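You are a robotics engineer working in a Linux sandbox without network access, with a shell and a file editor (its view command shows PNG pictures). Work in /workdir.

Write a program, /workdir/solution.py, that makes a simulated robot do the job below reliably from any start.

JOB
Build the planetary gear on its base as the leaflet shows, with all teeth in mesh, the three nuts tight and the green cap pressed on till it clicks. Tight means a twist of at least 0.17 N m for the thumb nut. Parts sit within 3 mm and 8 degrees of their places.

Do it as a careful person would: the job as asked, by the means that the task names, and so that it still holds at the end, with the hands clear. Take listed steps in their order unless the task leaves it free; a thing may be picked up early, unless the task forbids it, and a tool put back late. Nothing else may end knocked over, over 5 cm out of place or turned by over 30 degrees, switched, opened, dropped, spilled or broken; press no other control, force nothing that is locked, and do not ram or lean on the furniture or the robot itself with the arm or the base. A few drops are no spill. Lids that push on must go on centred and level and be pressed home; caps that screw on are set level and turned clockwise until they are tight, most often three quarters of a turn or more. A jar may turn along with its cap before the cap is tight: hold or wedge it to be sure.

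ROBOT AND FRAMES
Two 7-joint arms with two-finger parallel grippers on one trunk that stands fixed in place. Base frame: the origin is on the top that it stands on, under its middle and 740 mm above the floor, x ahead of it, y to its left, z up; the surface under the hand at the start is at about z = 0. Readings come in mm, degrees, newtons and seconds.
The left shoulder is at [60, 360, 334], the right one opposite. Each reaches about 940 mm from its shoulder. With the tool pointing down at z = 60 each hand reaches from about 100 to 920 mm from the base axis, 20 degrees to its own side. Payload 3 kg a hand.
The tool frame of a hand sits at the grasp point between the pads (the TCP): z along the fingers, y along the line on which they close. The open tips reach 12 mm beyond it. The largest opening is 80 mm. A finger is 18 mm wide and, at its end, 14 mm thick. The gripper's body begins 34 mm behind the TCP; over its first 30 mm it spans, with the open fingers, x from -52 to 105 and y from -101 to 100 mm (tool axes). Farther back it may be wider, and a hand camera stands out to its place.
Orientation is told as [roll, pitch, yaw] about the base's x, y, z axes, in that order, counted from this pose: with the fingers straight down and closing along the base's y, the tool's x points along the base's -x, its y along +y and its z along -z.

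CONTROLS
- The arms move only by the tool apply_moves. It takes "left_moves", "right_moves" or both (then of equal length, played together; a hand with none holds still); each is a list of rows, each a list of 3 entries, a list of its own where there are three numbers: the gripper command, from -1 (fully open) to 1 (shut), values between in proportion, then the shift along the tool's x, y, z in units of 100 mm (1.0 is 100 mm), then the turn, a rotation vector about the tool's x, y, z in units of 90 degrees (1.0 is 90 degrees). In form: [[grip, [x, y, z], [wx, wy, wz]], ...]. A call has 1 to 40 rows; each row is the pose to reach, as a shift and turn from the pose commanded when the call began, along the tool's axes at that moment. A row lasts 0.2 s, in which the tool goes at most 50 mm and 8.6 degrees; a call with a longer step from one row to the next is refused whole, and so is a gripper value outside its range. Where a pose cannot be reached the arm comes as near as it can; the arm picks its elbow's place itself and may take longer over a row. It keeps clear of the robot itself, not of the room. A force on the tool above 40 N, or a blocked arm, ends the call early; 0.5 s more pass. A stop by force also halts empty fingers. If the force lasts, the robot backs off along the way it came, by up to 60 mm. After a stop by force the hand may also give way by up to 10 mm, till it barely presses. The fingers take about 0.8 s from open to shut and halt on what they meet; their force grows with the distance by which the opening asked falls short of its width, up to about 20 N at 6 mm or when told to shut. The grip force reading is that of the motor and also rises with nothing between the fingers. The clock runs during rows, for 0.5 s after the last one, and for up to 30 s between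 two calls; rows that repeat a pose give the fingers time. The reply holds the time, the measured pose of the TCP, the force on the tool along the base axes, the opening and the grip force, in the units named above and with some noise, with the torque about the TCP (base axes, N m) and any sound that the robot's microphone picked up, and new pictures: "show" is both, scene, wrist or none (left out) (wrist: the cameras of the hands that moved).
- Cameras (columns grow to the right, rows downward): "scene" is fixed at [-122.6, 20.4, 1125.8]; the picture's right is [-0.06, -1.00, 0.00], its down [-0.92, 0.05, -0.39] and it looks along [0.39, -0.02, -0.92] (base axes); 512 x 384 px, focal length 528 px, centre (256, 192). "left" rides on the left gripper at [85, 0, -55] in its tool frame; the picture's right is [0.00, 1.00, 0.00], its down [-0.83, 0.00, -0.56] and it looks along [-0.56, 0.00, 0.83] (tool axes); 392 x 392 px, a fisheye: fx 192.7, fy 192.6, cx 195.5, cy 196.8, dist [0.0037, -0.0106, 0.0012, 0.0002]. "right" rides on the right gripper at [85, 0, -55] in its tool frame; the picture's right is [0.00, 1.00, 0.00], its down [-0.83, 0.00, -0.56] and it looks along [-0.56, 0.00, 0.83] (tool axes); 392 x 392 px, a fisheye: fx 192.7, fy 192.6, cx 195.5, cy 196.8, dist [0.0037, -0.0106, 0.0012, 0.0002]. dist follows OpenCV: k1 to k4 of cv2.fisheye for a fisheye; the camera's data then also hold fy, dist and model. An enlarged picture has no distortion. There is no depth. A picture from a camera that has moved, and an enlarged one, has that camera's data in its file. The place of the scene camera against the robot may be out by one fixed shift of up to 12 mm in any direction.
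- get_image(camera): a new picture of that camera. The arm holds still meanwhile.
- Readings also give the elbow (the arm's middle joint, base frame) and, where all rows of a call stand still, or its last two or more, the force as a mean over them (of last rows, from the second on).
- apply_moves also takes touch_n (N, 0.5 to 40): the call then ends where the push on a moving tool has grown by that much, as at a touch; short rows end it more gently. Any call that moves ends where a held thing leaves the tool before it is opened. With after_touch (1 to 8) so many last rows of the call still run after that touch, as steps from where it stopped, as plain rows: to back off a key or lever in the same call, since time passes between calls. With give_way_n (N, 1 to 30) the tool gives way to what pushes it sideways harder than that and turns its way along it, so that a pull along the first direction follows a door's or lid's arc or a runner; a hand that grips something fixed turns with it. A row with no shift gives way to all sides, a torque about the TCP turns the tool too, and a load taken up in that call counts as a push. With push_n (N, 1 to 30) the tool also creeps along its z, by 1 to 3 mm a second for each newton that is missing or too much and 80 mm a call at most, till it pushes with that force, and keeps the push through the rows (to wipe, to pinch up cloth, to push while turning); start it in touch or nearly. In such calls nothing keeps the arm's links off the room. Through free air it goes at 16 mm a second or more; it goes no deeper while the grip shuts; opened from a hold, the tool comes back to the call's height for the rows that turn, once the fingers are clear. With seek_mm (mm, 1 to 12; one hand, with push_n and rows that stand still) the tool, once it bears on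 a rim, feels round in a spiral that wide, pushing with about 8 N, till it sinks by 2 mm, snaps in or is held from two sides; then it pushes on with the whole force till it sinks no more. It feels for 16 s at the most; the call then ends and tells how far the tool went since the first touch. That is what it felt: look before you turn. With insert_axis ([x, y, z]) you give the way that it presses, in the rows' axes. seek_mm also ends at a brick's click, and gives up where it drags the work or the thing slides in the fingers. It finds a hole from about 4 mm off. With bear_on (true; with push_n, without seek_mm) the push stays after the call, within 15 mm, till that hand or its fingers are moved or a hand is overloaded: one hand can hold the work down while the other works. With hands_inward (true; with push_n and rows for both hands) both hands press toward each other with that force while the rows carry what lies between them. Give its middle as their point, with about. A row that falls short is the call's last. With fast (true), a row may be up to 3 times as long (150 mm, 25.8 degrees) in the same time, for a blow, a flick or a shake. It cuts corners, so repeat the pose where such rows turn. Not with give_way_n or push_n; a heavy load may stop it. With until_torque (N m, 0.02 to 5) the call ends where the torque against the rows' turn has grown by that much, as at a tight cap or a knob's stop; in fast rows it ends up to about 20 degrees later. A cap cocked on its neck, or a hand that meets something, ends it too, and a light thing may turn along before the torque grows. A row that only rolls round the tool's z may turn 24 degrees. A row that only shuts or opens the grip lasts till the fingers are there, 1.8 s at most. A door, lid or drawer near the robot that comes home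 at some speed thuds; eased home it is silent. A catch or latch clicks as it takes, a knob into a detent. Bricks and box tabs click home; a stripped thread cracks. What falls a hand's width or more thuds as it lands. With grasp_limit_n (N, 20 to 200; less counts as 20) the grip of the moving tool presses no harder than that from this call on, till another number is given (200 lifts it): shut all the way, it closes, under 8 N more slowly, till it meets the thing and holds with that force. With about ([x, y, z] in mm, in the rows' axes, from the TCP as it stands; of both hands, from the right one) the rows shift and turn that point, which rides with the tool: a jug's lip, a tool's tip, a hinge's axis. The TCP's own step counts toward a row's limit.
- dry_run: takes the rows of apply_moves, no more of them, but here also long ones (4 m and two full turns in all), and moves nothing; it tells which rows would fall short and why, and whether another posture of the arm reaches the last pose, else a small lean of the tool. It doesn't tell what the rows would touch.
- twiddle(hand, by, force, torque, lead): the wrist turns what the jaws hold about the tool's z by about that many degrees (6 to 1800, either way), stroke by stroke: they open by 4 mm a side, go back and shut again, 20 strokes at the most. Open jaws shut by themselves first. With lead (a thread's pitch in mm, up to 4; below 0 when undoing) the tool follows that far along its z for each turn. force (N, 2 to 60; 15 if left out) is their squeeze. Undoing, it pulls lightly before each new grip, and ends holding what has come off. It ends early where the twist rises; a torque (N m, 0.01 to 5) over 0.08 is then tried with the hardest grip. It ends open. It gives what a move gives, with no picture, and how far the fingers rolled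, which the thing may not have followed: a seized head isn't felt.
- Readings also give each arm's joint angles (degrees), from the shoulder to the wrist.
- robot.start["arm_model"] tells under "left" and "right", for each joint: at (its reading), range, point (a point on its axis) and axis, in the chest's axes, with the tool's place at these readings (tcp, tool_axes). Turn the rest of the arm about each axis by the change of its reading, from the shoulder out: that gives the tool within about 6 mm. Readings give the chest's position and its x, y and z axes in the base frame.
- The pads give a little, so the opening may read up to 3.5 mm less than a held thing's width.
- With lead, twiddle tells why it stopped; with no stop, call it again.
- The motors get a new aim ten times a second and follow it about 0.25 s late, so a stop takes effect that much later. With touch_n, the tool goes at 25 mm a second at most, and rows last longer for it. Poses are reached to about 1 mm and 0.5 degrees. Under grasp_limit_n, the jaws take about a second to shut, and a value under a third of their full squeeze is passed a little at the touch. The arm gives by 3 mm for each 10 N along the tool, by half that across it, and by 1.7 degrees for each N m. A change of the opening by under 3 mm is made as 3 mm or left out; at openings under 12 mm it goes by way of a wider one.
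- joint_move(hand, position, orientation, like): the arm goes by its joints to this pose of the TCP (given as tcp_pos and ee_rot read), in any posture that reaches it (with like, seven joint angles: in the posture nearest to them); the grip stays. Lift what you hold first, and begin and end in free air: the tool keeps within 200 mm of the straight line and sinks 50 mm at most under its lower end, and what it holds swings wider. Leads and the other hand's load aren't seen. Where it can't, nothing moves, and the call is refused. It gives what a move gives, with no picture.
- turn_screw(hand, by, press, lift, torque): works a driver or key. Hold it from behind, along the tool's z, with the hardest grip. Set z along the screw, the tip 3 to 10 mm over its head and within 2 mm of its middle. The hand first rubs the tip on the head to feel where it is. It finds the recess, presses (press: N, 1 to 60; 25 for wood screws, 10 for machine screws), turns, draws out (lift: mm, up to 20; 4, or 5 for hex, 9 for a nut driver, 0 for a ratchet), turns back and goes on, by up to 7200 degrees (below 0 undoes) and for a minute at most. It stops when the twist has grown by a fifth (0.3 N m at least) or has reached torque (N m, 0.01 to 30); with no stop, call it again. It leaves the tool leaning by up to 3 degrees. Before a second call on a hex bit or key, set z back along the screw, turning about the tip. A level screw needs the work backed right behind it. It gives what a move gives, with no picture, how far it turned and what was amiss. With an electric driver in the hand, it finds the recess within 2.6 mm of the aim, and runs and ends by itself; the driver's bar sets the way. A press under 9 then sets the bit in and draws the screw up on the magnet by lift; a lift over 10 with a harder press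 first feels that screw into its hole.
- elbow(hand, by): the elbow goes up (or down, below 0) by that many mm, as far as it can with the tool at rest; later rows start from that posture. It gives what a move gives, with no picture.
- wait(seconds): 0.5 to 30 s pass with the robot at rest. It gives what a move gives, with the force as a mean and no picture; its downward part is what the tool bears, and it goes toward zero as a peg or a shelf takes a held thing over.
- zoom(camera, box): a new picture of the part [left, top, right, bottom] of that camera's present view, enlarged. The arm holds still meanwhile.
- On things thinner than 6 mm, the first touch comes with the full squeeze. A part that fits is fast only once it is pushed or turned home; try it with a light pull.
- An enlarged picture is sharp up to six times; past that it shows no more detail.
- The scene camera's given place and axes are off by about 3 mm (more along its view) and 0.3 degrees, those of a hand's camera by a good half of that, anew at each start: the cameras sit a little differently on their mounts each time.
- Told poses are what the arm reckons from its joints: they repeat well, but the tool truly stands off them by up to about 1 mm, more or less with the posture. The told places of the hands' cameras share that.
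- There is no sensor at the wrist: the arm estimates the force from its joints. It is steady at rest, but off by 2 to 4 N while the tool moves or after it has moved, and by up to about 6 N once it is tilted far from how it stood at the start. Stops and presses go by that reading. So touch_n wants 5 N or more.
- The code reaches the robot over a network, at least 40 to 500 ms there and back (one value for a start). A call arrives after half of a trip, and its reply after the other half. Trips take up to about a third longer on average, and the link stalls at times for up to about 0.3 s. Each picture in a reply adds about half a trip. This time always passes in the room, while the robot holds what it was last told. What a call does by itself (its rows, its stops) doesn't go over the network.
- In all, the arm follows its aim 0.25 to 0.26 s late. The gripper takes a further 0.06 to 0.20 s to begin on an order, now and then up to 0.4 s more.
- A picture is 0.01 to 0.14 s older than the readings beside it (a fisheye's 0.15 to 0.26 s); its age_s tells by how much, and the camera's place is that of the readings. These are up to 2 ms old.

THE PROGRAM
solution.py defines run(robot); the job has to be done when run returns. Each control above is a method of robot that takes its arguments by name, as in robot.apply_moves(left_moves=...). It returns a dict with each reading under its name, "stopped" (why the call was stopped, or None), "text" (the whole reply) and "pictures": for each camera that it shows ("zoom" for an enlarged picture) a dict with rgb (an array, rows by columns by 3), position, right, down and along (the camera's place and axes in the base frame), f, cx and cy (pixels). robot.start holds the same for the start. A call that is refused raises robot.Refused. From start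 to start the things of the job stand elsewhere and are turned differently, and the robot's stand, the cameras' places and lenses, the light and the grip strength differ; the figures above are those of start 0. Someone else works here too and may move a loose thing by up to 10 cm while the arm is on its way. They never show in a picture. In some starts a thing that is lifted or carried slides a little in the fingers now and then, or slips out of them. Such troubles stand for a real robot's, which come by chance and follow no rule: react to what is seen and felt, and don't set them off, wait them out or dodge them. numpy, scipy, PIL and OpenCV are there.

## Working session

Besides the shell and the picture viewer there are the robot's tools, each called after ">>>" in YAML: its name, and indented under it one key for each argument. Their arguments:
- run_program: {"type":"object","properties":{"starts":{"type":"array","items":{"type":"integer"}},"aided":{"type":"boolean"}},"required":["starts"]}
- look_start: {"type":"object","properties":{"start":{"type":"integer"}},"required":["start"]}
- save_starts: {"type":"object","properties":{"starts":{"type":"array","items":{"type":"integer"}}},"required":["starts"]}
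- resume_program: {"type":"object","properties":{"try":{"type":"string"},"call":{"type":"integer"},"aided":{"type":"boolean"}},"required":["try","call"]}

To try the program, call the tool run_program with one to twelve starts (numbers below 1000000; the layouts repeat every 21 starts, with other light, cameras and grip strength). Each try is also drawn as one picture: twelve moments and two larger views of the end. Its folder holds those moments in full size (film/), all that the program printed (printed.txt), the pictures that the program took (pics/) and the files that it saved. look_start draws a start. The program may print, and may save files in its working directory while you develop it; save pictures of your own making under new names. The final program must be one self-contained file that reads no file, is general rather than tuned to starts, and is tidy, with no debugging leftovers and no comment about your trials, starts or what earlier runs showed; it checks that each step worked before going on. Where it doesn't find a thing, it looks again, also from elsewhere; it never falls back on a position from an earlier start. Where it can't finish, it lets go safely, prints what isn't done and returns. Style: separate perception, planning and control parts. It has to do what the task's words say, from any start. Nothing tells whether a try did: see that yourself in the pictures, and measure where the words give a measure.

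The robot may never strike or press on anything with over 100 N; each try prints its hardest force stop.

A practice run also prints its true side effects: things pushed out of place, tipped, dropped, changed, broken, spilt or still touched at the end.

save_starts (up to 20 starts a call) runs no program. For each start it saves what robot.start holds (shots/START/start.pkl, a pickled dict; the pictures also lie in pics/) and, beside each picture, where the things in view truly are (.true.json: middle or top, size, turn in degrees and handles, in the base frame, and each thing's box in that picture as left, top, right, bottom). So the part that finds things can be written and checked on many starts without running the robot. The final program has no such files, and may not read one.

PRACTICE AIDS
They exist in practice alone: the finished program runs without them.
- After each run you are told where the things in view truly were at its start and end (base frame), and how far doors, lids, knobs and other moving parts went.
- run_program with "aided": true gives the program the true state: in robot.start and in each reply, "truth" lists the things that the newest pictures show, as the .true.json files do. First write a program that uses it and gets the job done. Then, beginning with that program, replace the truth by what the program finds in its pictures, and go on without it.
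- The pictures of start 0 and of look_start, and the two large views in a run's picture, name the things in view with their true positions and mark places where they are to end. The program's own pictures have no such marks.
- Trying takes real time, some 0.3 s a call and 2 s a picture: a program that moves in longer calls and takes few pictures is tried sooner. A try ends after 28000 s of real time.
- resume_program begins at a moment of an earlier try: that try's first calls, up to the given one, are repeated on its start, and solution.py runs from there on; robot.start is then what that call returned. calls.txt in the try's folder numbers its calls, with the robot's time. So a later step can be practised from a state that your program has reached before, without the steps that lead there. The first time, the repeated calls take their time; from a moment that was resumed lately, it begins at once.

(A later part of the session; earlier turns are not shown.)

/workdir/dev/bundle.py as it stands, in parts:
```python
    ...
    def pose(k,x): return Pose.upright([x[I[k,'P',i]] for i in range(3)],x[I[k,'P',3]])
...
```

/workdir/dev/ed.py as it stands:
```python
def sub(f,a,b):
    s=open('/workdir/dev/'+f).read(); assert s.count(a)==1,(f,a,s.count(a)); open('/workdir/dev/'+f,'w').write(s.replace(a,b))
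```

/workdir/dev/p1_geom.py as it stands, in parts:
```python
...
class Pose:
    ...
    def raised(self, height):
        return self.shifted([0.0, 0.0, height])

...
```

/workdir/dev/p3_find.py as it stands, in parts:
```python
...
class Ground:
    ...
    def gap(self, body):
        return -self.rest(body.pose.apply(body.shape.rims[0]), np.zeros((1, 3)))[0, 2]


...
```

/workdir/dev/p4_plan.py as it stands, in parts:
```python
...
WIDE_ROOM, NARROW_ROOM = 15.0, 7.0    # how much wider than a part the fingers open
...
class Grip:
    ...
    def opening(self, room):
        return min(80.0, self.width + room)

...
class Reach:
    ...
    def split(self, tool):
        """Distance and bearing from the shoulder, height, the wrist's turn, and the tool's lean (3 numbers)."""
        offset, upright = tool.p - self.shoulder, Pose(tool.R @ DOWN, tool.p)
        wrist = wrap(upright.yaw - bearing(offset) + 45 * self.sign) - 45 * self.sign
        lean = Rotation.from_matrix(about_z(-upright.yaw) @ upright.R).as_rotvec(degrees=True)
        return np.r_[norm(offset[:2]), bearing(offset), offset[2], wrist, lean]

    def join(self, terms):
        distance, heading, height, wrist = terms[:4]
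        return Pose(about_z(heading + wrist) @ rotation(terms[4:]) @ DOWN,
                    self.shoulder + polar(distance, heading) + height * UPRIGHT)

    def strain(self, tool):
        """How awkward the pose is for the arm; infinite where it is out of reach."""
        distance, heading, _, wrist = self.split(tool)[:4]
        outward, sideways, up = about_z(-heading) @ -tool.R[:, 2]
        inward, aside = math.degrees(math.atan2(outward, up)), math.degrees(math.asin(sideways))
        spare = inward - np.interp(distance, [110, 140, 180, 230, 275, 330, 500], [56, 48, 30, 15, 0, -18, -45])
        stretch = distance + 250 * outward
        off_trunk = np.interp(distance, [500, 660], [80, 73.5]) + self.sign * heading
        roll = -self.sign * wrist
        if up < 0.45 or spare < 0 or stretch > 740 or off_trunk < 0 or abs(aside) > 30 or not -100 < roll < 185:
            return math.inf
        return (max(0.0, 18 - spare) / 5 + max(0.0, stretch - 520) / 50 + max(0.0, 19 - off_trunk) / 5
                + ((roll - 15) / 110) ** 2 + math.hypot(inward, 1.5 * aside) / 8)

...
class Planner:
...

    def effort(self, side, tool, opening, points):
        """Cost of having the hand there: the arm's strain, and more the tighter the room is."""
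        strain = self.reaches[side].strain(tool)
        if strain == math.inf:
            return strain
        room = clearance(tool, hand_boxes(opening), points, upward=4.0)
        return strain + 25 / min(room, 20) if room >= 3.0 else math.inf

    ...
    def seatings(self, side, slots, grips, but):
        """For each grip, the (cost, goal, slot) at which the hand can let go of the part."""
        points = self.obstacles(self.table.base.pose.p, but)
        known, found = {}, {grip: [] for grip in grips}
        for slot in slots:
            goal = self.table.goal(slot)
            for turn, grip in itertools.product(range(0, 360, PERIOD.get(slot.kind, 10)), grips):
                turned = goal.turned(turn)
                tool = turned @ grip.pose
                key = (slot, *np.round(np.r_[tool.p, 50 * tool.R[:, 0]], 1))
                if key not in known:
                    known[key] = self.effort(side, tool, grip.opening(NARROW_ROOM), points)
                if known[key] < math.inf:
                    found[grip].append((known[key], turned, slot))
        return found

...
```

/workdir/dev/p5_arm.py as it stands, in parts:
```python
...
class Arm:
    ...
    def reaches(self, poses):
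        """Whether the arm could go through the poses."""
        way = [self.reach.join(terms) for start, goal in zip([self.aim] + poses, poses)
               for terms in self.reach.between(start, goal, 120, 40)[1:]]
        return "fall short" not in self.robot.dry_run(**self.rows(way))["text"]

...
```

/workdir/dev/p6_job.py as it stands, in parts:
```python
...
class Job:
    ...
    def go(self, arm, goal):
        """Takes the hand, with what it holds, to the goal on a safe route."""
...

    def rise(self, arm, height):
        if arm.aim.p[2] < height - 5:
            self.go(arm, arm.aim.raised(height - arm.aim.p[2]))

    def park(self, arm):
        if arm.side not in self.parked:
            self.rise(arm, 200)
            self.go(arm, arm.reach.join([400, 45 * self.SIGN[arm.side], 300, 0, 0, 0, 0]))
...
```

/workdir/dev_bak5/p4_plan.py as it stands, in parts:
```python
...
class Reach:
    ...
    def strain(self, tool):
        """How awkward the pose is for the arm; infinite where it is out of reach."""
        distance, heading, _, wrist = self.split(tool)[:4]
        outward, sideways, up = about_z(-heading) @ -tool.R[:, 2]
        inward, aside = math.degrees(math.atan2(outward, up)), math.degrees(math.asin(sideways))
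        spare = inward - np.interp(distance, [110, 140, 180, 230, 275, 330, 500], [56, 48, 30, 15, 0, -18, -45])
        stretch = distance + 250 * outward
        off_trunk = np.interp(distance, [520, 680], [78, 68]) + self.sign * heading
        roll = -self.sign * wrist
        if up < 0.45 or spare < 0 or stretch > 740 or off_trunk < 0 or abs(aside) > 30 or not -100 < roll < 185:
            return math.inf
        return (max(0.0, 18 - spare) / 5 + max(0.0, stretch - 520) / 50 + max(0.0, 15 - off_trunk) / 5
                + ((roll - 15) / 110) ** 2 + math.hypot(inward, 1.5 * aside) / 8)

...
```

```bash
cd /workdir/dev; sed -n 260,511p p6_job.py; cat build.py; cat /tmp/t_p.py; cat env.py
```

```text
    def check_hold(self):
        arm, part, grip, _ = self.held
        if not arm.holds(grip.width):
            raise Trouble(f"the {part.kind} slipped in the fingers")

    def let_go(self, rise):
        arm, _, grip, _ = self.held
        arm.open_to(min(80.0, max(grip.width, arm.opening) + NARROW_ROOM))
        self.held = None
        arm.travel([[arm.aim.shifted(-rise * arm.aim.R[:, 2])]], 16.0)

    def set_down(self, goal):
        """Puts the held part down on the table."""
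        arm, part, grip, in_tool = self.held
        release = goal @ in_tool.inverse()
        self.go(arm, release.raised(30))
        if not arm.feel(release.raised(3.0), 4.0, 6.0):
            arm.feel(release.raised(-1.0), 1.2, 6.0)
        if arm.empty():
            raise Trouble(f"the {part.kind} slipped out of the fingers")
        if arm.tool.p[2] > release.p[2] + 7 and not self.table.felt:
            self.table.felt.append(Part("wheel", Pose.upright(goal.p * [1, 1, 0])))
            raise Trouble(f"something lies where the {part.kind} was to be put down")
        part.pose = Pose.upright(goal.p * [1, 1, 0], goal.yaw)
        if goal.tilt > 5 or arm.tool.p[2] > release.p[2] + 4 or not arm.holds(grip.width):
            part.pose = goal
            self.upset(part)
        self.let_go(45.0)

    def put_away(self):
        """Sets what the fingers still hold down on a free spot, and takes the hands up.
        Returns the part that has fallen out of them, if one has."""
        fallen = None
        if self.held:
            arm, part, grip, in_tool = self.held
            part.pose = arm.lately @ in_tool
            arm.shut()
            if arm.empty():
                fallen, self.held = part, None
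                part.pose = Pose.upright(part.middle * [1, 1, 0])
                self.upset(part)
            else:
                layings = self.planner.layings(arm.side, part, in_tool, grip.opening(NARROW_ROOM),
                                               self.planner.free_spots(part))
                goal = next((pose for _, pose in layings[:40:3] if arm.reaches([pose @ in_tool.inverse()])), None)
                if not goal:
                    raise Trouble(f"there is no room to put the {part.kind} down")
                self.set_down(goal)
        for arm in self.arms.values():
            if arm.grip == 1.0 and not arm.empty():
                arm.open_to(min(80.0, arm.opening + NARROW_ROOM))
            self.rise(arm, 200)
        return fallen

    # --- building in ---

    @staticmethod
    def turned_like(plan, goal):
        """The goal, turned to the like position that the plan has chosen."""
        turn = plan.goal.yaw - goal.yaw
        return goal.turned(turn - wrap(turn, PERIOD.get(plan.slot.kind, 1e-9)))

    def line_up(self, plan):
        """Looks at the held part over its slot; returns the part's goal, and its pose in the tool."""
        arm, part, grip, in_tool = self.held
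        self.table.level(self.stand)
        goal = self.turned_like(plan, self.table.goal(plan.slot))
        over = (goal @ in_tool.inverse()).raised(plan.slot.entry + (12 if part.shape.radius > 60 else 16))
        if norm((over.p - arm.aim.p)[:2]) > 6:
            self.go(arm, over.raised(5))
        arm.glide(over)
        self.check_hold()
        view = arm.look(np.vstack([spread(self.carried().surface, 7), spread(goal.p, 32)]))
        support, slid = locate_held(view, part, arm.tool)
        if support < 0.4:
            raise Trouble(f"the {part.kind} sits askew in the fingers")
        self.follow_gear(view)
        goal, seen = self.turned_like(plan, self.table.goal(plan.slot)), arm.tool.inverse() @ part.pose
        if slid:
            self.held = (arm, part, grip, seen)
            seat, points = goal.raised(2.0) @ seen.inverse(), self.planner.obstacles(goal.p, but=part)
            if part.pose.tilt > 10 or clearance(seat, hand_boxes(grip.opening(NARROW_ROOM)), points, 4.0) < 1.0:
                raise Trouble(f"the {part.kind} has slid too far in the fingers")
        return goal, seen

    def lower(self, arm, seat, entry, seek=False):
        """Lowers the tool toward the pose in which the held part is seated; returns how far short of it it stopped."""
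        arm.glide(seat.raised(entry + 2), 2.0)
        depth = min(entry, 5.0)
        if arm.feel(seat.raised(entry - depth), 1.0, 5.0):
            if seek and arm.tool.p[2] > seat.p[2] + max(entry - 3.5, 2.6):
                arm.seek(2.5, 4.0)
        elif entry > depth:
            arm.feel(seat.raised(0.5), 4.0)
        self.check_hold()
        return arm.tool.p[2] - seat.p[2]

    def insert(self, plan):
        """Seats the held part in its slot (a nut: on the thread; the cap: in the bore). Returns its pose in the tool.
        A planet goes onto its pin first, and then draws the carrier along to where it meshes with the ring."""
        arm, slot, on_pin = self.arms[plan.side], plan.slot, TOOTH_HEIGHT + 2
        for attempt, nudge in enumerate(self.NUDGES):
            goal, seen = self.line_up(plan)
            goal, entry = goal.shifted(arm.aim.R @ nudge), slot.entry
            arm.glide(goal.raised(entry + 6) @ seen.inverse())
            if slot.ring:
                if self.lower(arm, goal.raised(on_pin) @ seen.inverse(), entry - on_pin) > 1.3:
                    continue
                goal, entry = self.turned_like(plan, self.table.meshed(slot, 0.8 if attempt else 0.3)), TOOTH_HEIGHT
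            for turn in self.TURNS.get(slot.kind, (0,)):
                short = self.lower(arm, goal.turned(turn) @ seen.inverse(), entry, attempt and slot.kind in self.FIRMLY_HELD)
                if short < self.SHORT.get(slot.kind, 2.6):
                    return seen
                arm.glide(arm.aim.raised(2.5))
        raise Trouble(f"the {slot.name} does not go into its place")

    def square_up(self, arm, slot, seen):
        """Takes up the gears' play: moves a seated sun or carrier to the axis, and turns a carrier as in the leaflet."""
        seated = arm.tool @ seen
        turn = wrap((self.table.base.pose @ slot.pose).yaw - seated.yaw, PERIOD["carrier"]) * (slot.kind == "carrier")
        shift = (self.table.axis() - seated.p) * [1, 1, 0] * bool(slot.on)
        if abs(turn) > 1.5 or norm(shift) > 0.6:
            arm.glide(arm.tool.turned(turn, seated.p).shifted(shift), 3.0)

    def screw(self, arm, angle, floor):
        """Turns the nut between the fingers clockwise, with a new grip whenever the wrist runs out of room.
        The tool follows the nut down as far as floor, and slows down near the end."""
        for _ in range(14):
            stroke, arm.grip = max(0.0, min(angle, arm.roll_room()[1])), 1.0
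            brisk = np.clip(angle - 250, 0, stroke)
            if not any(arm.roll(share, pace) for share, pace in ((brisk, 22.0), (stroke - brisk, 8.0)) if share > 1):
                angle -= stroke
            self.check_hold()
            arm.grip = 1 - self.held[2].opening(NARROW_ROOM) / 40
            sink = min(self.NUT_PITCH * stroke / 360, arm.aim.p[2] - floor)
            arm.roll(max(arm.roll_room()[0], -angle - 80), sink=sink)
            if angle < 1:
                return

    def tighten(self, arm, slot, seen):
        """Screws the held nut down till the fingers slide on it; checks its height, and the twist that it resists."""
        table, angle = self.table, self.NUT_RUN
        floor = (table.goal(slot) @ seen.inverse()).p[2] + 0.5
        bridge = next(part for part in table.built.values() if part.kind == "bridge")
        for _ in range(3):
            self.screw(arm, angle, floor)
            arm.grip = 1.0
            resists = arm.roll(70.0, 5.0, until_torque=self.NUT_TORQUE)
            self.check_hold()
            nut, view = self.carried(), arm.look(spread(table.goal(slot).p, 30))
            self.follow_gear(view)
            gap = height_of_nut(view, nut, bridge)
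            if resists and gap < 2.0:
                return
            angle = 360 * max(gap, 1.0) / self.NUT_PITCH
        self.doubts.append(f"{slot.name} is not screwed down" if gap >= 2.0 else f"{slot.name} may not be tight")

    def press_home(self, arm, cap):
        """Presses on the cap with the shut fingers until it clicks."""
        self.doubts.append("the cap was not heard to click")
        arm.grip, yaw = 1.0, Pose(arm.aim.R @ DOWN, arm.aim.p).yaw
        above = Pose(about_z(yaw) @ DOWN, cap.pose.p).raised(cap.shape.height + TIP + 10)
        arm.glide(above.raised(12))
        for _ in range(3):
            arm.glide(above)
            arm.feel(above.raised(-15), 2.0, 6.0)
            arm.press(29.0)
            if "snap" in arm.heard or "click" in arm.heard:
                self.doubts.pop()
                return

    def verify(self, arm, slot):
        """Looks at the part that was just built in; if it lies amiss, it counts as loose again."""
        table, part = self.table, self.table.built[slot]
        if self.inspect(arm)[part] < 0.5:
            seated = part.pose
            if self.hunt(part, 25.0) and (norm(part.pose.p - seated.p) > 3.5 or part.pose.tilt > 7):
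                table.loose.append(table.built.pop(slot))
                raise Trouble(f"the {slot.name} is not in its place")
            part.pose = seated

    def fill(self, slots):
        """Fills one of the slots, or brings a part for them within reach."""
        plan = self.fetch(slots)
        if not plan.slot:
            self.set_down(plan.goal)
            return
        arm, part, slot = self.arms[plan.side], plan.part, plan.slot
        arm.heard = ""
        seen = self.insert(plan)
        if slot.kind in ("carrier", "sun"):
            self.square_up(arm, slot, seen)
        if slot.kind == "nut":
            self.tighten(arm, slot, seen)
        seated = arm.tool @ seen
        part.pose = Pose.upright([*seated.p[:2], self.table.goal(slot).p[2]], seated.yaw)
        self.table.loose.remove(part)
        self.table.built[slot] = part
        self.let_go(28.0)
        if slot.kind == "cap":
            self.press_home(arm, part)
        elif slot.kind != "nut":
            self.verify(arm, slot)

    # --- the whole ---

    def recover(self):
        """Frees the hands, and finds what has fallen out of them, or else looks at everything anew."""
        fallen = self.put_away()
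        if fallen and self.hunt(fallen, 70.0):
            return
        if fallen:
            self.table.loose.remove(fallen)
        self.survey()

    def work_through(self, step):
        """Fills the slots of one step of the leaflet, starting afresh after each trouble."""
        trouble = None
        for _ in range(2 * len(step) + self.SPARE_TRIES):
            try:
                if trouble or not self.table.base:
                    self.recover()
                trouble = None
                if not self.stand:
                    self.confirm_base()
                self.fill([slot for slot in step if slot not in self.table.built])
            except Trouble as new:
                trouble = new
                print(f"Trouble: {trouble}.")
            if all(slot in self.table.built for slot in step):
                return
        raise trouble or Trouble(f"no {step[0].kind} could be brought to the gear")

    def withdraw(self):
        for action in [self.put_away] * 2 + [partial(self.park, arm) for arm in self.arms.values()]:
            try:
                action()
            except Trouble as trouble:
                print(f"Trouble while withdrawing: {trouble}.")


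def run(robot):
    job = Job(robot)
    try:
        for step in job.steps:
            job.work_through(step)
    except Trouble as trouble:
        missing = [slot.name for step in job.steps for slot in step if slot not in job.table.built]
        job.doubts.append(f"stopped because {trouble}; not built in: {', '.join(missing)}")
    job.withdraw()
    print("Not done: " + "; ".join(job.doubts) + "." if job.doubts else "The gear is built.")
import sys,glob,argparse
ap=argparse.ArgumentParser(); ap.add_argument('--final',action='store_true'); ap.add_argument('--resume'); ap.add_argument('--stop'); ap.add_argument('--extra'); a=ap.parse_args()
s=''.join(open(f).read() for f in sorted(glob.glob('/workdir/dev/p[0-9]*.py')))
if not a.final:
    s+=f'\nRESUME={a.resume!r}\nSTOP_AT={a.stop!r}\n'+open('/workdir/dev/dbg.py').read()
    if a.extra: s+=open(a.extra).read()
compile(s,'solution.py','exec'); open('/workdir/solution.py','w').write(s); print(len(s.splitlines()),'lines')
exec(open('/workdir/dev/env.py').read())
def show(ps):
    for p in ps[:4]: print('   ',p.side,f'cost {p.cost:.1f} lean {p.grip.lean} aside {p.grip.aside} w {p.grip.width} tilt {p.part.pose.tilt:.0f}>{p.goal.tilt:.0f}',p.grasp.p,P.reaches[p.side].split(p.grasp)[:4].round(),p.release.p,P.reaches[p.side].split(p.release)[:4].round(),'low',p.goal.apply(p.part.shape.surface)[:,2].min().round(1),P.opening_for(p))
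for f,slot,kind in (('020_start215/S0612','nut b','nut'),('020_start226/S0785','cap','cap'),('020_start229/S0279','sun 1','sun'),('020_start229/S0309','sun 1','sun'),('020_start229/S0416','sun 1','sun')):
    T,P,names,steps=load_state(f'/workdir/runs/{f}.pkl'); parts=[p for p in T.loose if p.kind==kind]; parts=[p for p in parts if p.astray] or parts
    print(f)
    for find in (P.direct,P.relays,P.rightings):
        t=time.time(); ps=find([names[slot]],parts,SH); print(' ',find.__name__,len(ps),round(time.time()-t,1)); show(ps)
import os,pickle,glob,time,sys
for f in sorted(glob.glob('/workdir/dev/p[0-9]*.py')): exec(compile(open(f).read(),f,'exec'))
from PIL import Image
def sheet(ims,cols,name='m1'):
    h=max(i.shape[0] for i in ims); w=max(i.shape[1] for i in ims)
    rows=-(-len(ims)//cols); S=np.zeros((rows*h,cols*w,3),np.uint8)
    for k,i in enumerate(ims): S[k//cols*h:k//cols*h+i.shape[0],k%cols*w:k%cols*w+i.shape[1]]=i if i.ndim==3 else i[...,None]
    Image.fromarray(S).save(f'/workdir/pics/{name}.png')
def campose(p):
    M=np.array([p['right'],p['down'],p['along']]).T; u,_,v=np.linalg.svd(M); return Pose(u@v,p['position'])
def overlay(v,items,k=2,gamma=.7):
    im=cv2.resize((255*(v.rgb/255.)**gamma).astype(np.uint8),None,fx=k,fy=k,interpolation=cv2.INTER_CUBIC)
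    for px,col in items:
        for x,y in px: cv2.circle(im,(int(((x+.5)*k-.5)*8),int(((y+.5)*k-.5)*8)),6,col,-1,cv2.LINE_AA,3)
    return im
def draw(v,bodies,others=(),k=1,cols=((0,255,0),(255,0,255),(0,255,255))):
    return overlay(v,[(v.project(b.pose.apply(visible_edges(v,b,list(bodies)+list(others))[0])),cols[i%len(cols)]) for i,b in enumerate(bodies)],k)
np.set_printoptions(precision=2,suppress=True,linewidth=150)
SH={'left':np.array([60,360,334.]),'right':np.array([60,-360,334.])}
def load_state(path):
    d=pickle.load(open(path,'rb')); T=Table(SH.values()); steps=leaflet_steps()
    T.base=Part('base',Pose(*d['base'])); T.leaflet=Body(LEAFLET,Pose(*d['leaflet'])); T.loose=[Part(k,Pose(*p)) for k,p in d['loose']]
    names={s.name:s for st in steps for s in st}
    T.built={names[n]:Part(names[n].kind,Pose(*p)) for n,p in d['built'].items()}
    return T,Planner(T,{k:Reach(v) for k,v in SH.items()}),names,steps
```

```bash
cd /workdir/dev; cat p3_find.py
```

```text
# =============================================================================
# Perception: finding things on the table
# =============================================================================

PAINT = {    # hue from, hue to, least saturation, relative to the grey of the table
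    "ring": (195, 250, 0.22), "bridge": (10, 30, 0.55), "planet": (31, 58, 0.42), "sun": (-18, 11, 0.42),
    "cap": (95, 175, 0.28), "nut": (33, 58, 0.4), "bush": (12, 34, 0.3)}
SEARCH_ORDER = ("ring", "bridge", "wheel", "planet", "sun", "cap", "nut", "bush", "carrier")
LEAST_SCORE = {"planet": 0.78, "wheel": 0.52, "carrier": 0.3}
TABLE_HALF_WIDTH, BASE_ASIDE = 595.0, 250.0


def level_grid(span, step):
    return grid(step, [span, 0, 0], [0, span, 0])


class Colours:
    """A picture's hue, saturation and value, relative to the grey of those pixels that are marked as plain."""

    def __init__(self, rgb, plain):
        smooth = cv2.GaussianBlur(rgb.astype(np.float32), (0, 0), 0.8)
        grey = np.median(smooth[plain], axis=0) + 1e-3
        self.hue, self.saturation, self.value = cv2.split(cv2.cvtColor(smooth / grey, cv2.COLOR_RGB2HSV))

    def painted(self, kind):
        """Where the picture has the kind's colour; the leaflet is white, the wheel lighter than the table around it."""
        if kind == "wheel":
            around = cv2.medianBlur(np.clip(100 * self.value, 90, 130).astype(np.uint8), 91) / 100
            return (self.value > 1.3 * around) & (self.saturation < 0.25)
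        if kind not in PAINT:
            return (self.value > 1.35) & (self.saturation < 0.25)
        first, last, least = PAINT[kind]
        return ((self.hue - first) % 360 < last - first) & (self.saturation > least) & (self.value > 0.4)


class Overhead(View):
    """A hand camera's picture, redrawn as if the camera looked straight down at the table."""

    CELL = 2.0

    def __init__(self, view, blockers):
        eye = view.pose.p
        reach = 1.35 * eye[2]
        xs = np.arange(max(60, eye[0] - reach), min(700, eye[0] + reach), self.CELL)
        ys = np.arange(eye[1] - reach, eye[1] + reach, self.CELL)
        self.floor = np.stack(np.broadcast_arrays(xs[:, None], ys, 0.0), -1)
        pixels = view.project(self.floor).astype(np.float32)
        picture = {"rgb": cv2.remap(view.rgb, pixels[..., 0], pixels[..., 1], cv2.INTER_CUBIC),
                   "f": eye[2] / self.CELL, "cx": (eye[1] - ys[0]) / self.CELL + 0.5,
                   "cy": (eye[0] - xs[0]) / self.CELL + 0.5}
        super().__init__(picture, Pose([[0, 1, 0], [1, 0, 0], [0, 0, -1]], eye))
        self.valid = view.shows(pixels)
        self.slant = np.linalg.norm(self.floor - eye, axis=-1) / eye[2]
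        for body in blockers + view.blockers:
            self.leave_out(body)
        self.painted = Colours(self.rgb, self.valid & (self.slant < 1.3)).painted

    def leave_out(self, body, margin=3):
        """Marks what a known body covers, and margin (cells) around it, as not to be searched."""
        hidden = body.hides(self.floor.reshape(-1, 3), self.pose.p).reshape(self.valid.shape)
        self.valid &= cv2.dilate(hidden.astype(np.uint8), np.ones((2 * margin + 1,) * 2, np.uint8)) == 0

    def away_from(self, parts):
        """Which cells lie outside the reach of all the parts."""
        outside = [np.linalg.norm(self.floor - part.pose.p, axis=-1) > part.shape.radius + 5 for part in parts]
        return np.all(outside, axis=0)

    def by_colour(self, kind, region):
        """The patch of the kind's colour, in the region, that is most like its footprint: (score, part)."""
        shape = SHAPES[kind]
        span = np.arange(-math.ceil(shape.radius / self.CELL) - 5, math.ceil(shape.radius / self.CELL) + 6)
        xy = np.stack(np.meshgrid(span, span), -1) * self.CELL * (1 - shape.height / self.pose.p[2])
        share = np.mean([shape.covers(xy @ about_z(angle)[:2, :2]) for angle in range(0, 120, 7)], axis=0)
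        painted = self.painted(kind).astype(np.float32)
        match = (cv2.filter2D(painted * self.valid, -1, share / (share ** 2).sum())
                 - cv2.filter2D(painted, -1, (share == 0) / (share == 0).sum())) / self.slant ** 0.5
        cell = np.unravel_index((match * region).argmax(), match.shape)
        middle = self.floor[cell] + (self.pose.p - self.floor[cell]) * 0.7 * shape.height / self.pose.p[2]
        return float(match[cell]), Part(kind, Pose.upright(middle * [1, 1, 0]))

    def by_outline(self, kind, turns, region):
        """The place in the region where the kind's edges fall best on the picture's: (score, part)."""
        places = self.floor[::2, ::2][(self.valid & (self.slant < 1.45) & region)[::2, ::2]]
        if not len(places):
            return 0.0, None
        part = Part(kind, Pose.upright(places[np.linalg.norm(places - self.pose.p, axis=1).argmin()]))
        search(self, [part], [], places - part.pose.p, turns, 2.5, points=160, everywhere=True)
        return self.settle(part, 4.0, turns_about(UPRIGHT, 6, 2)), part

    def settle(self, part, span, turns):
        return search(self, [part], [], level_grid(span, 1.0), turns, 0.0, everywhere=True)


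def find_base(overheads):
    """The base, which stands where both hands reach it: of each picture's find, the one that all bear out best."""
    best = (0.0, None)
    for top in overheads:
        _, base = top.by_outline("base", turns_about(UPRIGHT, 12, 3), np.abs(top.floor[..., 1]) < BASE_ASIDE)
        scores = [other.settle(copy.copy(base), 4.0, [np.eye(3)]) for other in overheads if base]
        if max(scores, default=0.0) > 0.28 and sum(scores) > best[0]:
            best = (sum(scores), Part("base", base.pose.raised(BASE_FEET)))
    return best[1]


def find_leaflet(overheads):
    """The leaflet's white board: bright just inside its foot and sides, and not just outside."""
    foot = [(0, y, 0) for y in range(-200, 201, 20)]
    sides = [(x, y, 0) for x in range(10, 130, 15) for y in (-211, 211)]
    inward = np.array([(6, 0, 0)] * len(foot) + [(0, -6 * np.sign(y), 0) for _, y, _ in sides])
    border = np.array(foot + sides)
    places = np.array(list(itertools.product(np.arange(400, 640, 4.0), np.arange(-360, 360, 5.0), [0.0])))
    best = (0.0, None)
    for yaw in np.arange(-15, 15.1, 1.5):
        pose = Pose.upright(np.zeros(3), yaw) @ LEAFLET_LEAN
        scores = np.zeros(len(places))
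        for top, sign in itertools.product(overheads, (1, -1)):
            pixels = top.project(places[:, None] + pose.apply(border + sign * inward))
            scores += sign * sample(np.pad((top.painted("leaflet") & top.valid)[1:-1, 1:-1], 1), pixels).mean(1)
        if scores.max() > best[0]:
            best = (scores.max(), Body(LEAFLET, pose.shifted(places[scores.argmax()])))
    return best[1] if best[0] > 0.3 else None


def find_parts(overheads, base, known, wanted, mirages, strictness=1.0):
    """Up to wanted[kind] parts of each kind that lie around the base, other than the known bodies
    and the mirages: finds that a closer look did not bear out."""
    parts, overheads = [], [copy.copy(top) for top in overheads]
    for top in overheads:
        top.valid = top.valid & (np.abs(top.floor[..., 1] - base.pose.p[1]) < TABLE_HALF_WIDTH)
        for body in known:
            top.leave_out(body, 4)
    for kind in SEARCH_ORDER:
        turns = turns_about(UPRIGHT, PERIOD.get(kind, 0) / 2, 5)
        regions = [top.away_from([mirage for mirage in mirages if mirage.kind == kind]) for top in overheads]
        if kind == "carrier":
            for top in overheads:
                top.leave_out(base, 1)
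        for _ in range(wanted[kind]):
            sightings = [(*(top.by_outline(kind, turns[::2], region) if kind == "carrier" else top.by_colour(kind, region)),
                          top) for top, region in zip(overheads, regions)]
            score, part, top = max(sightings, key=lambda found: found[0])
            if score < strictness * LEAST_SCORE.get(kind, 0.45):
                break
            if kind != "carrier":
                top.settle(part, 10.0 if kind == "bridge" else 4.0, turns)
                if base.shape.covers(base.pose.inverse().apply(part.pose.p)[:2]):
                    part.pose = part.pose.shifted((top.pose.p - part.pose.p) * (BASE_FEET + PLATE_TOP) / top.pose.p[2])
            parts.append(part)
            for top in overheads:
                top.leave_out(part)
    return parts


# =============================================================================
# Perception: close looks
# =============================================================================

SUN_HEXAGON = Shape(SHAPES["sun"].prisms[-1:], 0.8)


def tell_hexagon(view, sun, others):
    """A sun's teeth repeat twice as often as the flats of its hexagon: picks the turn that fits those."""
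    top = Body(SUN_HEXAGON, sun.pose)
    search(view, [top], others, level_grid(0.3, 0.3), [np.eye(3), rotation(30 * sun.pose.R[:, 2])], 0.0)
    sun.pose = Pose(top.pose.R, sun.pose.p)


def tell_facets(view, wheel):
    """Turns the wheel's model so that one of the 18 faint ridges on its rim lies on its x axis."""
    angles = np.radians(np.arange(0, 360, 2.0))
    outward = np.c_[np.cos(angles), np.sin(angles), 0 * angles] @ wheel.pose.R.T
    rim = wheel.pose.raised(wheel.shape.height - 0.5).p + wheel.shape.radius * outward
    pixels, normals = view.trace(rim, np.cross(UPRIGHT, outward))
    gain = ((view.project(rim + outward) - pixels) * normals).sum(1)
    offsets, strength = edge_offsets(view, pixels, normals, 0.6 * view.scale(wheel.pose.p))
    usable = (((view.pose.p - rim) * outward).sum(1) < 0) & (strength > view.faint)
    wave = (np.clip(offsets / gain, -0.4, 0.4) * np.exp(18j * angles))[usable].sum()
    wheel.pose = wheel.pose.turned(np.angle(wave, deg=True) / 18)


def locate_loose(view, part, others):
    """Fits a part that lies flat, near where it is thought to be. Returns its support, 0 to 1."""
    turns = {"planet": (15, 3), "sun": (15, 3), "carrier": (15, 3), "ring": (8, 1), "bridge": (8, 1)}
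    search(view, [part], others, level_grid(12.0, 1.0), turns_about(UPRIGHT, *turns.get(part.kind, (0, 1))), 0.6)
    turn = 3.0 if part.kind in turns else 0.0
    height = part.pose.p[2]
    support = refine([view], [Freedom([part], [2, 2, 0.5, 0.1, 0.1, turn], part.pose)], others)[part]
    part.pose = Pose.upright([*part.pose.p[:2], height], part.pose.yaw)
    if part.kind == "sun":
        tell_hexagon(view, part, others)
    if part.kind == "wheel":
        tell_facets(view, part)
    return support


def locate_gear(view, base, built, others, doubt=2.5):
    """Fits the base with what is built on it; doubt (mm) tells how far off it may be. Returns the supports."""
    bodies = [base] + list(built)
    search(view, bodies, others, level_grid(doubt, 0.7), turns_about(UPRIGHT, 2.0 * (doubt > 4), 1.0), 0.4)
    whole = Freedom(bodies, [1.5, 1.5, 0.2, 0.06, 0.06, 0.6], base.pose.raised(40))
    each = [Freedom([part], play_of(part.kind), part.pose) for part in built]
    return refine([view], [whole] + each, others)


def play_of(kind):
    """How far a part in the gear may have shifted and turned since it was last seen."""
    turn = {"ring": 0.2, "bridge": 0.2, "carrier": 1.0, "planet": 2.0, "sun": 2.0}.get(kind, 0.0)
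    return [0.3, 0.3, 0.1, 0.1, 0.1, turn]


def height_of_nut(view, nut, bridge):
    """How far the nut, which is on one of the posts, stands above the bridge."""
    seats = [bridge.pose.apply(polar(POST_CIRCLE, angle) + bridge.shape.height * UPRIGHT) for angle in (0, 120, 240)]
    seat = min(seats, key=lambda seat: norm(seat - nut.pose.p))
    nut.pose = Pose.upright(seat)
    search(view, [nut], [], grid(0.3, 9 * UPRIGHT, 1.5 * view.pose.R[:, 0]), [np.eye(3)], 0.3)
    return nut.pose.p[2] - seat[2]


def locate_held(view, part, tool):
    """Fits the part in the fingers. Returns its support, and whether it has slid or swung in them."""
    expected = part.pose
    twist = {"planet": 9, "sun": 3, "carrier": 4, "ring": 3, "bridge": 2}.get(part.kind, 0)
    twists = turns_about(UPRIGHT, twist, max(twist / 3, 0.1))
    sag = 1.0 if part.shape.radius > 40 else 0.15
    along, across, down = tool.R.T

    search(view, [part], [], grid(0.5, 1.5 * down, 0.5 * across), twists, 0.3)
    firm = refine([view], [Freedom([part], [0.4, 0.3, 0.7, sag, sag, twist], tool)])[part]
    still, part.pose = part.pose, expected
    swings = [swing @ turn for swing in turns_about(across, 18, 3) for turn in twists[::3]]
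    search(view, [part], [], grid(1.0, 10 * along, 8 * down, 1.0 * across), swings, 0.6)
    free = refine([view], [Freedom([part], [3.0, 0.5, 3.0, 1.5, 3.0, twist], tool)])[part]

    far = part.pose.apart(expected)[0] > 3.0 or part.pose.tilt - still.tilt > 2.5
    if free > firm + (0.04 if far else 0.12):
        return free, True
    part.pose = still
    return firm, False


# =============================================================================
# Perception: parts that have fallen
# =============================================================================

STEEPEST = {"bush": 90, "carrier": 50, "ring": 40, "bridge": 40}    # others may lie on their heads


class Ground:
    """The height of the upright bodies around a place; thin pins and posts are left out."""

    CELL = 1.5

    def __init__(self, bodies, centre, reach):
        span = np.arange(-reach, reach, self.CELL)
        places = np.stack([*np.meshgrid(span + centre[0], span + centre[1]), np.zeros((len(span),) * 2)], -1)
        heights = np.zeros(places.shape[:2], np.float32)
        for body in bodies:
            for prism in body.shape.prisms if body.pose.tilt < 1.0 else ():
                covered = prism.covers(body.pose.inverse().apply(places)[..., :2])
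                heights[covered] = np.maximum(heights[covered], body.pose.p[2] + prism.z1)
        self.corner, self.heights = places[0, 0, :2], cv2.erode(heights, np.ones((5, 5), np.uint8))

    def rest(self, points, places):
        """For each place, the shift that takes the points there and lets them lie on the ground."""
        under = sample(self.heights, (places[:, None, :2] + points[:, :2] - self.corner) / self.CELL)
        return np.c_[places[:, :2], (under - points[:, 2]).max(1)]

    def gap(self, body):
        return -self.rest(body.pose.apply(body.shape.rims[0]), np.zeros((1, 3)))[0, 2]


def attitudes(kind, step):
    """Rotations, about step degrees apart, that cover the ways in which a part of the kind may lie."""
    period = {"planet": 30, "sun": 30, "wheel": 1}.get(kind, PERIOD.get(kind, 1))
    for tilt in np.arange(0, STEEPEST.get(kind, 180) + 1, step):
        headings = np.linspace(0, 360, max(1, round(360 * math.sin(math.radians(tilt)) / step)), endpoint=False)
        for heading, yaw in itertools.product(headings, np.arange(0, period, step)):
            yield rotation(polar(tilt, heading)) @ about_z(yaw)


class Clues:
    """The edges and the paint in a picture that may be a fallen part's; what the other bodies explain counts less."""

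    def __init__(self, view, part, others, slack):
        self.view, scale = view, view.scale(part.middle)
        explained = np.zeros((view.BINS, *view.valid.shape), np.float32)
        lookalikes = np.zeros(view.valid.shape, np.float32)
        for body in others:
            points, tangents = visible_edges(view, body, others)
            pixels, normals = view.trace(body.pose.apply(points), tangents @ body.pose.R.T)
            columns, rows = np.clip(np.round(pixels), 0, len(lookalikes) - 1).astype(int).T
            for turn in (-1, 0, 1):
                explained[(view.bins(normals) + turn) % view.BINS, rows, columns] = 1
            if {part.kind, getattr(body, "kind", "")} <= {"planet", "nut"} and len(pixels):
                cv2.fillConvexPoly(lookalikes, cv2.convexHull(np.c_[columns, rows].astype(np.int32)), 1)
        self.edges = view.edge_maps(slack * scale, [1 - 0.7 * widened(layer, 1.3 * scale) for layer in explained])
        dullness = view.rgb.min(-1) / (view.rgb.max(-1) + 1.0)
        painted = Colours(view.rgb, dullness >= np.percentile(dullness, 75)).painted(part.kind)
        self.paint = (painted if part.kind in PAINT else view.valid) * (1 - 0.5 * lookalikes)

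    def scores(self, body, shifts):
        """How well the body would fit after each of the shifts."""
        view = self.view
        points, tangents = (thinned(rows, 100) for rows in visible_edges(view, body, everywhere=True))
        directions = view.bins(view.trace(body.pose.apply(points), tangents @ body.pose.R.T)[1])
        pixels = view.project(shifts[:, None] + body.pose.apply(np.vstack([points, body.shape.core])))
        on_edges = sample(self.edges, pixels[:, :len(points)], directions).sum(1) / max(len(points), 40)
        return on_edges * (0.5 + sample(self.paint, pixels[:, len(points):]).mean(1))

    def colour(self, part):
        return sample(self.paint, self.view.project(part.pose.apply(part.shape.core))).mean()


def resting_poses(clues, part, ground, places):
    """For each attitude, the likeliest pose at which the part rests with its middle over one of the places."""
    rims = thinned(part.shape.rims[0], 100)
    for attitude in attitudes(part.kind, 15 if part.shape.radius < 30 else 10):
        lying = Pose(attitude, -attitude @ (part.shape.height / 2 * UPRIGHT))
        shifts = ground.rest(lying.apply(rims), places)
        body = Body(part.shape, lying.shifted(shifts.mean(0)))
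        scores = sum(picture.scores(body, shifts - shifts.mean(0)) for picture in clues)
        yield scores.max(), lying.shifted(shifts[scores.argmax()])


def locate_fallen(views, part, others, span):
    """Fits a part that may lie anyhow, on anything, within span of where it is thought to be. Returns its support."""
    ground = Ground(others, part.middle, span + part.shape.radius + 30)
    step = 1.2 + math.sqrt(span * part.shape.radius) / 25
    places = part.middle + np.array([shift for shift in level_grid(span, step) if norm(shift) <= span])
    clues = [Clues(view, part, others, step / 2 + part.shape.radius / 30) for view in views]
    fits = []
    for _, part.pose in sorted(resting_poses(clues, part, ground, places), key=lambda found: -found[0])[:24]:
        free = Freedom([part], [3, 3, 2, 8, 8, 8], Pose.upright(part.middle))
        support = refine(views, [free], others, (3.0, 2.5, 2.0, 1.6, 1.2, 0.9, 0.7, 0.5, 0.5))[part]
        support *= min(1.0, 0.45 + max(picture.colour(part) for picture in clues))
        shown = sum(len(visible_edges(view, part, others)[0]) for view in views)
        unlikely = np.interp(ground.gap(part), [-8.0, -1.5, 1.0, 6.0], [0.45, 0.0, 0.0, 0.15])
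        fits.append(((support - 0.35 - unlikely) * shown ** 0.5, support, part.pose))
    _, support, part.pose = max(fits, key=lambda fit: fit[0])
    if part.pose.tilt < min(8.0, 120 / part.shape.radius):
        part.pose = Pose.upright(part.middle - part.shape.height / 2 * UPRIGHT, part.pose.yaw)
        if abs(ground.gap(part)) < 2.5:
            part.pose = part.pose.raised(-ground.gap(part))
    if part.kind == "sun":
        tell_hexagon(views[0], part, others)
    twins = [other for other in others if getattr(other, "kind", "") == part.kind]
    return 0.0 if any(norm(twin.middle - part.middle) < 8 for twin in twins) else support
```

```bash
cd /workdir/dev; cat > /tmp/e1.py <<'EOF'
from ed import sub
sub('p4_plan.py','''    def strain(self, tool):
        """How awkward the pose is for the arm; infinite where it is out of reach."""''','''    def strain(self, tool, leeway=0.0):
        """How awkward the pose is for the arm; infinite where it is out of reach.
        leeway: how much farther (degrees) than usual the arm may swing across the trunk."""''')
sub('p4_plan.py','''np.interp(distance, [500, 660], [80, 73.5]) + self.sign * heading''','''np.interp(distance, [520, 680], [78, 68]) + self.sign * heading''')
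sub('p4_plan.py','''or off_trunk < 0 or''','''or off_trunk < -leeway or''')
sub('p4_plan.py','''max(0.0, 19 - off_trunk)''','''max(0.0, 15 - off_trunk)''')
sub('p4_plan.py','''    def effort(self, side, tool, opening, points):
        """Cost of having the hand there: the arm's strain, and more the tighter the room is."""
        strain = self.reaches[side].strain(tool)''','''    def effort(self, side, tool, opening, points, leeway=0.0):
        """Cost of having the hand there: the arm's strain, and more the tighter the room is."""
        strain = self.reaches[side].strain(tool, leeway)''')
sub('p4_plan.py','''known[key] = self.effort(side, tool, grip.opening(NARROW_ROOM), points)''','''known[key] = self.effort(side, tool, grip.opening(NARROW_ROOM), points, leeway=3.5)''')
sub('p3_find.py','''        if abs(ground.gap(part)) < 2.5:
            part.pose = part.pose.raised(-ground.gap(part))
''','''        height = min(part.pose.p[2], ground.gap(part), key=abs)
        part.pose = part.pose.raised(-height if abs(height) < 2.5 else max(0.0, -part.pose.p[2]))
''')
sub('p6_job.py','''    def rise(self, arm, height):
        if arm.aim.p[2] < height - 5:
            self.go(arm, arm.aim.raised(height - arm.aim.p[2]))
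''','''    def rise(self, arm, height):
        """Takes the hand up to that height, and on the way back from the other arm's side."""
        terms, sign = arm.reach.split(arm.aim), self.SIGN[arm.side]
        if terms[2] < height - 5:
            terms[:3] = min(terms[0], 600), sign * max(sign * terms[1], -58), height
            self.go(arm, arm.reach.join(terms))
''')
EOF
PYTHONPATH=. python3 /tmp/e1.py; cat p1b_parts.py | sed -n 1,118p; grep -n "def hand_boxes" -A22 p1*.py; cat p0_head.py
```

```text
def thrice(make):
    return [make(angle) for angle in (0, 120, 240)]


# Every part stands on z = 0 of its own frame, with a tooth, arm, lug or flat on its x axis.
PIN_CIRCLE, POST_CIRCLE = 36.0, 74.0
PLATE_TOP, POST_TOP, STAGE_HEIGHT = 12.0, 88.0, 25.0
BASE_FEET, TOOTH_HEIGHT = 2.25, 10.0
GEAR = [Prism(circle(14.5, count=48), 0.0, 10.0),
        Prism(toothed([(13.5, 2.0), (17.5, 2.3), (20.35, 1.03)], 12), 1.2, 8.8),
        Prism(toothed([(13.5, 1.2), (19.9, 0.3)], 12), 0.2, 9.8, seen=False)]


def carrier_outline():
    corner = [(39 + 6 * math.sin(a), -2 - 6 * math.cos(a)) for a in np.linspace(0, np.pi / 2, 5)]
    hub = [polar(14.1, angle)[:2] for angle in np.linspace(34.6, 85.4, 6)]
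    return repeated(corner + [(x, -y) for x, y in corner[::-1]] + hub, 3)


def lug(angle, height):
    centre = polar(POST_CIRCLE, angle)
    return Prism(circle(9.5, centre), 0.0, height, [circle(3.55, centre)], 0.5)


def post(angle):
    centre = polar(POST_CIRCLE, angle)
    return [Prism(circle(2.92, centre), PLATE_TOP, 70.5), Prism(circle(3.1, centre), 70.5, POST_TOP, bevel=1.0)]


SHAPES = {
    "base": Shape([Prism(rectangle(-80.1, 98.1, -89.9, 89.9), 0.0, PLATE_TOP, bevel=1.0),
                   Prism(circle(7.4), PLATE_TOP, 25.8, bevel=1.0)] + sum(thrice(post), [])
                  + [Prism(circle(5.0, (x, y), 16), PLATE_TOP, 14.1) for x in (-68.3, 86.2) for y in (-78, 78)], 2.0),
    "bush": Shape([Prism(circle(14.0), 0.0, 9.0, [circle(7.8)], 0.6)]),
    "carrier": Shape([Prism(carrier_outline(), 0.0, 5.0, [hexagon(15.5)])]
                     + thrice(lambda a: Prism(circle(4.0, polar(PIN_CIRCLE, a)), 5.0, 22.0, bevel=2.0))),
    "ring": Shape([Prism(circle(66.05, count=144), 15.0, 25.0, [circle(57.2, count=144)]),
                   Prism(circle(60.0), 16.0, 23.8, [toothed([(52.0, 3.15), (58.0, 1.3)], 36) @ about_z(5)[:2, :2].T])]
                  + thrice(lambda a: lug(a, 25.0)), 2.5),
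    "planet": Shape(GEAR + [Prism(circle(9.0), 10.0, 18.0, [circle(4.3)], 0.6)]),
    "sun": Shape(GEAR + [Prism(circle(12.0), 10.0, 19.8, bevel=0.6), Prism(hexagon(15.0), 19.8, 24.9, bevel=0.4)]),
    "bridge": Shape([Prism(circle(22.0), 10.2, 15.0, [circle(14.2)])]
                    + thrice(lambda a: Prism(rectangle(17, 68, -8.05, 8.05) @ about_z(a)[:2, :2].T, 10.2, 15.0))
                    + thrice(lambda a: lug(a, 15.0)), 2.0),
    "nut": Shape([Prism(circle(12.25), 4.0, 13.2, [circle(3.45)], 0.5), Prism(circle(7.5), 0.0, 4.0, [circle(3.45)])]),
    "wheel": Shape([Prism(circle(25.85), 16.0, 28.0, [circle(7.65)], 0.5), Prism(circle(13.8), 0.0, 16.0)]),
    "cap": Shape([Prism(circle(10.8), 5.3, 15.3, bevel=0.8), Prism(circle(6.7), 0.0, 5.3)], 1.0),
}
LEAFLET = Shape([Prism(rectangle(0, 302, -211, 211), -100.0, 0.0, seen=False)])    # with the room behind it
LEAFLET_LEAN = Pose(rotation([0, -60, 0]), [0, 0, 4])
COLUMN = Shape([Prism(circle(80.0, count=32), 0.0, 330.0, seen=False)])
COUNT = {"bush": 1, "carrier": 2, "ring": 2, "planet": 6, "sun": 2, "bridge": 1, "nut": 3, "wheel": 1, "cap": 1}
PERIOD = {"carrier": 120, "ring": 120, "bridge": 120, "planet": 30, "sun": 60, "wheel": 20}    # others are round


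class Part(Body):
    def __init__(self, kind, pose):
        super().__init__(SHAPES[kind], pose)
        self.kind = kind
        self.doubtful = False    # whether it may have tumbled since it was last seen

    @property
    def middle(self):
        return self.pose.apply(self.shape.height / 2 * UPRIGHT)

    @property
    def upright(self):
        return self.pose.tilt < 1.0

    @property
    def astray(self):
        """Whether it does not simply stand on the table."""
        return not self.upright or self.pose.p[2] > 1.0


# The hand, in its tool frame (z along the fingers).
TIP = 12.0
DOWN = np.diag([-1.0, 1.0, -1.0])


def hand_boxes(opening):
    """Boxes (x0, x1, y0, y1, lowest z) that enclose the hand; each runs on up to the wrist."""
    half = opening / 2
    boxes = [(-20, 20, -102, 102, -34), (-52, -26, -17, 17, -38), (70, 106, -12, 12, -44),
             (20, 72, -5, 5, -66), (-55, 55, -55, 55, -98)]
    for side in (-1, 1):
        boxes += [(-9, 9, *sorted((side * half, side * (half + 14.5))), TIP),
                  (-12, 12, *sorted((side * half, side * (half + 27))), -8)]
    return np.array(boxes, float)


def finger_body(tool, opening):
    """The fingers and the palm, as things that block the hand camera's view."""
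    half = opening / 2
    prisms = [Prism(rectangle(-20, 20, -102, 102), -60, -32, seen=False)]
    for side in (-1, 1):
        prisms += [Prism(rectangle(-10, 10, *sorted((side * (half - 0.7), side * (half + 15)))), -10, TIP, seen=False),
                   Prism(rectangle(-13, 13, *sorted((side * (half + 1), side * (half + 28)))), -32, -3, seen=False)]
    return Body(Shape(prisms), tool)


class PadOutline:
    """The edges of the wide open pads that the hand camera sees, as (y, z) ends in the plane x = 9."""

    SEGMENTS = [((49.3, 8.0), (49.3, -3.5)), ((48.0, -6.3), (41.0, -12.5)),
                ((41.5, 9.7), (48.0, 9.7)), ((34.5, -14.3), (38.0, -14.3))]
    prisms = ()

    def edges(self, eye):
        points, tangents = [], []
        for (first, last), side in itertools.product(self.SEGMENTS, (-1, 1)):
            first, last = (np.array([9.0, side * y, z]) for y, z in (first, last))
            count = round(norm(last - first) / 0.7)
            points.append(np.linspace(first, last, count))
            tangents.append(np.tile((last - first) / norm(last - first), (count, 1)))
        return np.array([np.vstack(points), np.vstack(tangents), np.vstack(points)])
p1b_parts.py:83:def hand_boxes(opening):
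p1b_parts.py-84-    """Boxes (x0, x1, y0, y1, lowest z) that enclose the hand; each runs on up to the wrist."""
p1b_parts.py-85-    half = opening / 2
p1b_parts.py-86-    boxes = [(-20, 20, -102, 102, -34), (-52, -26, -17, 17, -38), (70, 106, -12, 12, -44),
p1b_parts.py-87-             (20, 72, -5, 5, -66), (-55, 55, -55, 55, -98)]
p1b_parts.py-88-    for side in (-1, 1):
p1b_parts.py-89-        boxes += [(-9, 9, *sorted((side * half, side * (half + 14.5))), TIP),
p1b_parts.py-90-                  (-12, 12, *sorted((side * half, side * (half + 27))), -8)]
p1b_parts.py-91-    return np.array(boxes, float)
p1b_parts.py-92-
p1b_parts.py-93-
p1b_parts.py-94-def finger_body(tool, opening):
p1b_parts.py-95-    """The fingers and the palm, as things that block the hand camera's view."""
p1b_parts.py-96-    half = opening / 2
p1b_parts.py-97-    prisms = [Prism(rectangle(-20, 20, -102, 102), -60, -32, seen=False)]
p1b_parts.py-98-    for side in (-1, 1):
p1b_parts.py-99-        prisms += [Prism(rectangle(-10, 10, *sorted((side * (half - 0.7), side * (half + 15)))), -10, TIP, seen=False),
p1b_parts.py-100-                   Prism(rectangle(-13, 13, *sorted((side * (half + 1), side * (half + 28)))), -32, -3, seen=False)]
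p1b_parts.py-101-    return Body(Shape(prisms), tool)
p1b_parts.py-102-
p1b_parts.py-103-
p1b_parts.py-104-class PadOutline:
p1b_parts.py-105-    """The edges of the wide open pads that the hand camera sees, as (y, z) ends in the plane x = 9."""
"""Builds the two-stage planetary gear of the leaflet with two arms.

Parts: geometry (models of the parts and of the hand), perception (finding the
parts and fitting their models to the hand cameras' pictures), planning (where
each part belongs, how to hold it), control (moving the arms), and the job.
Lengths are in mm, angles in degrees, forces in N.
"""
import copy
import itertools
import math
from functools import cached_property, partial, reduce

import cv2
import numpy as np
from scipy.spatial.transform import Rotation
```

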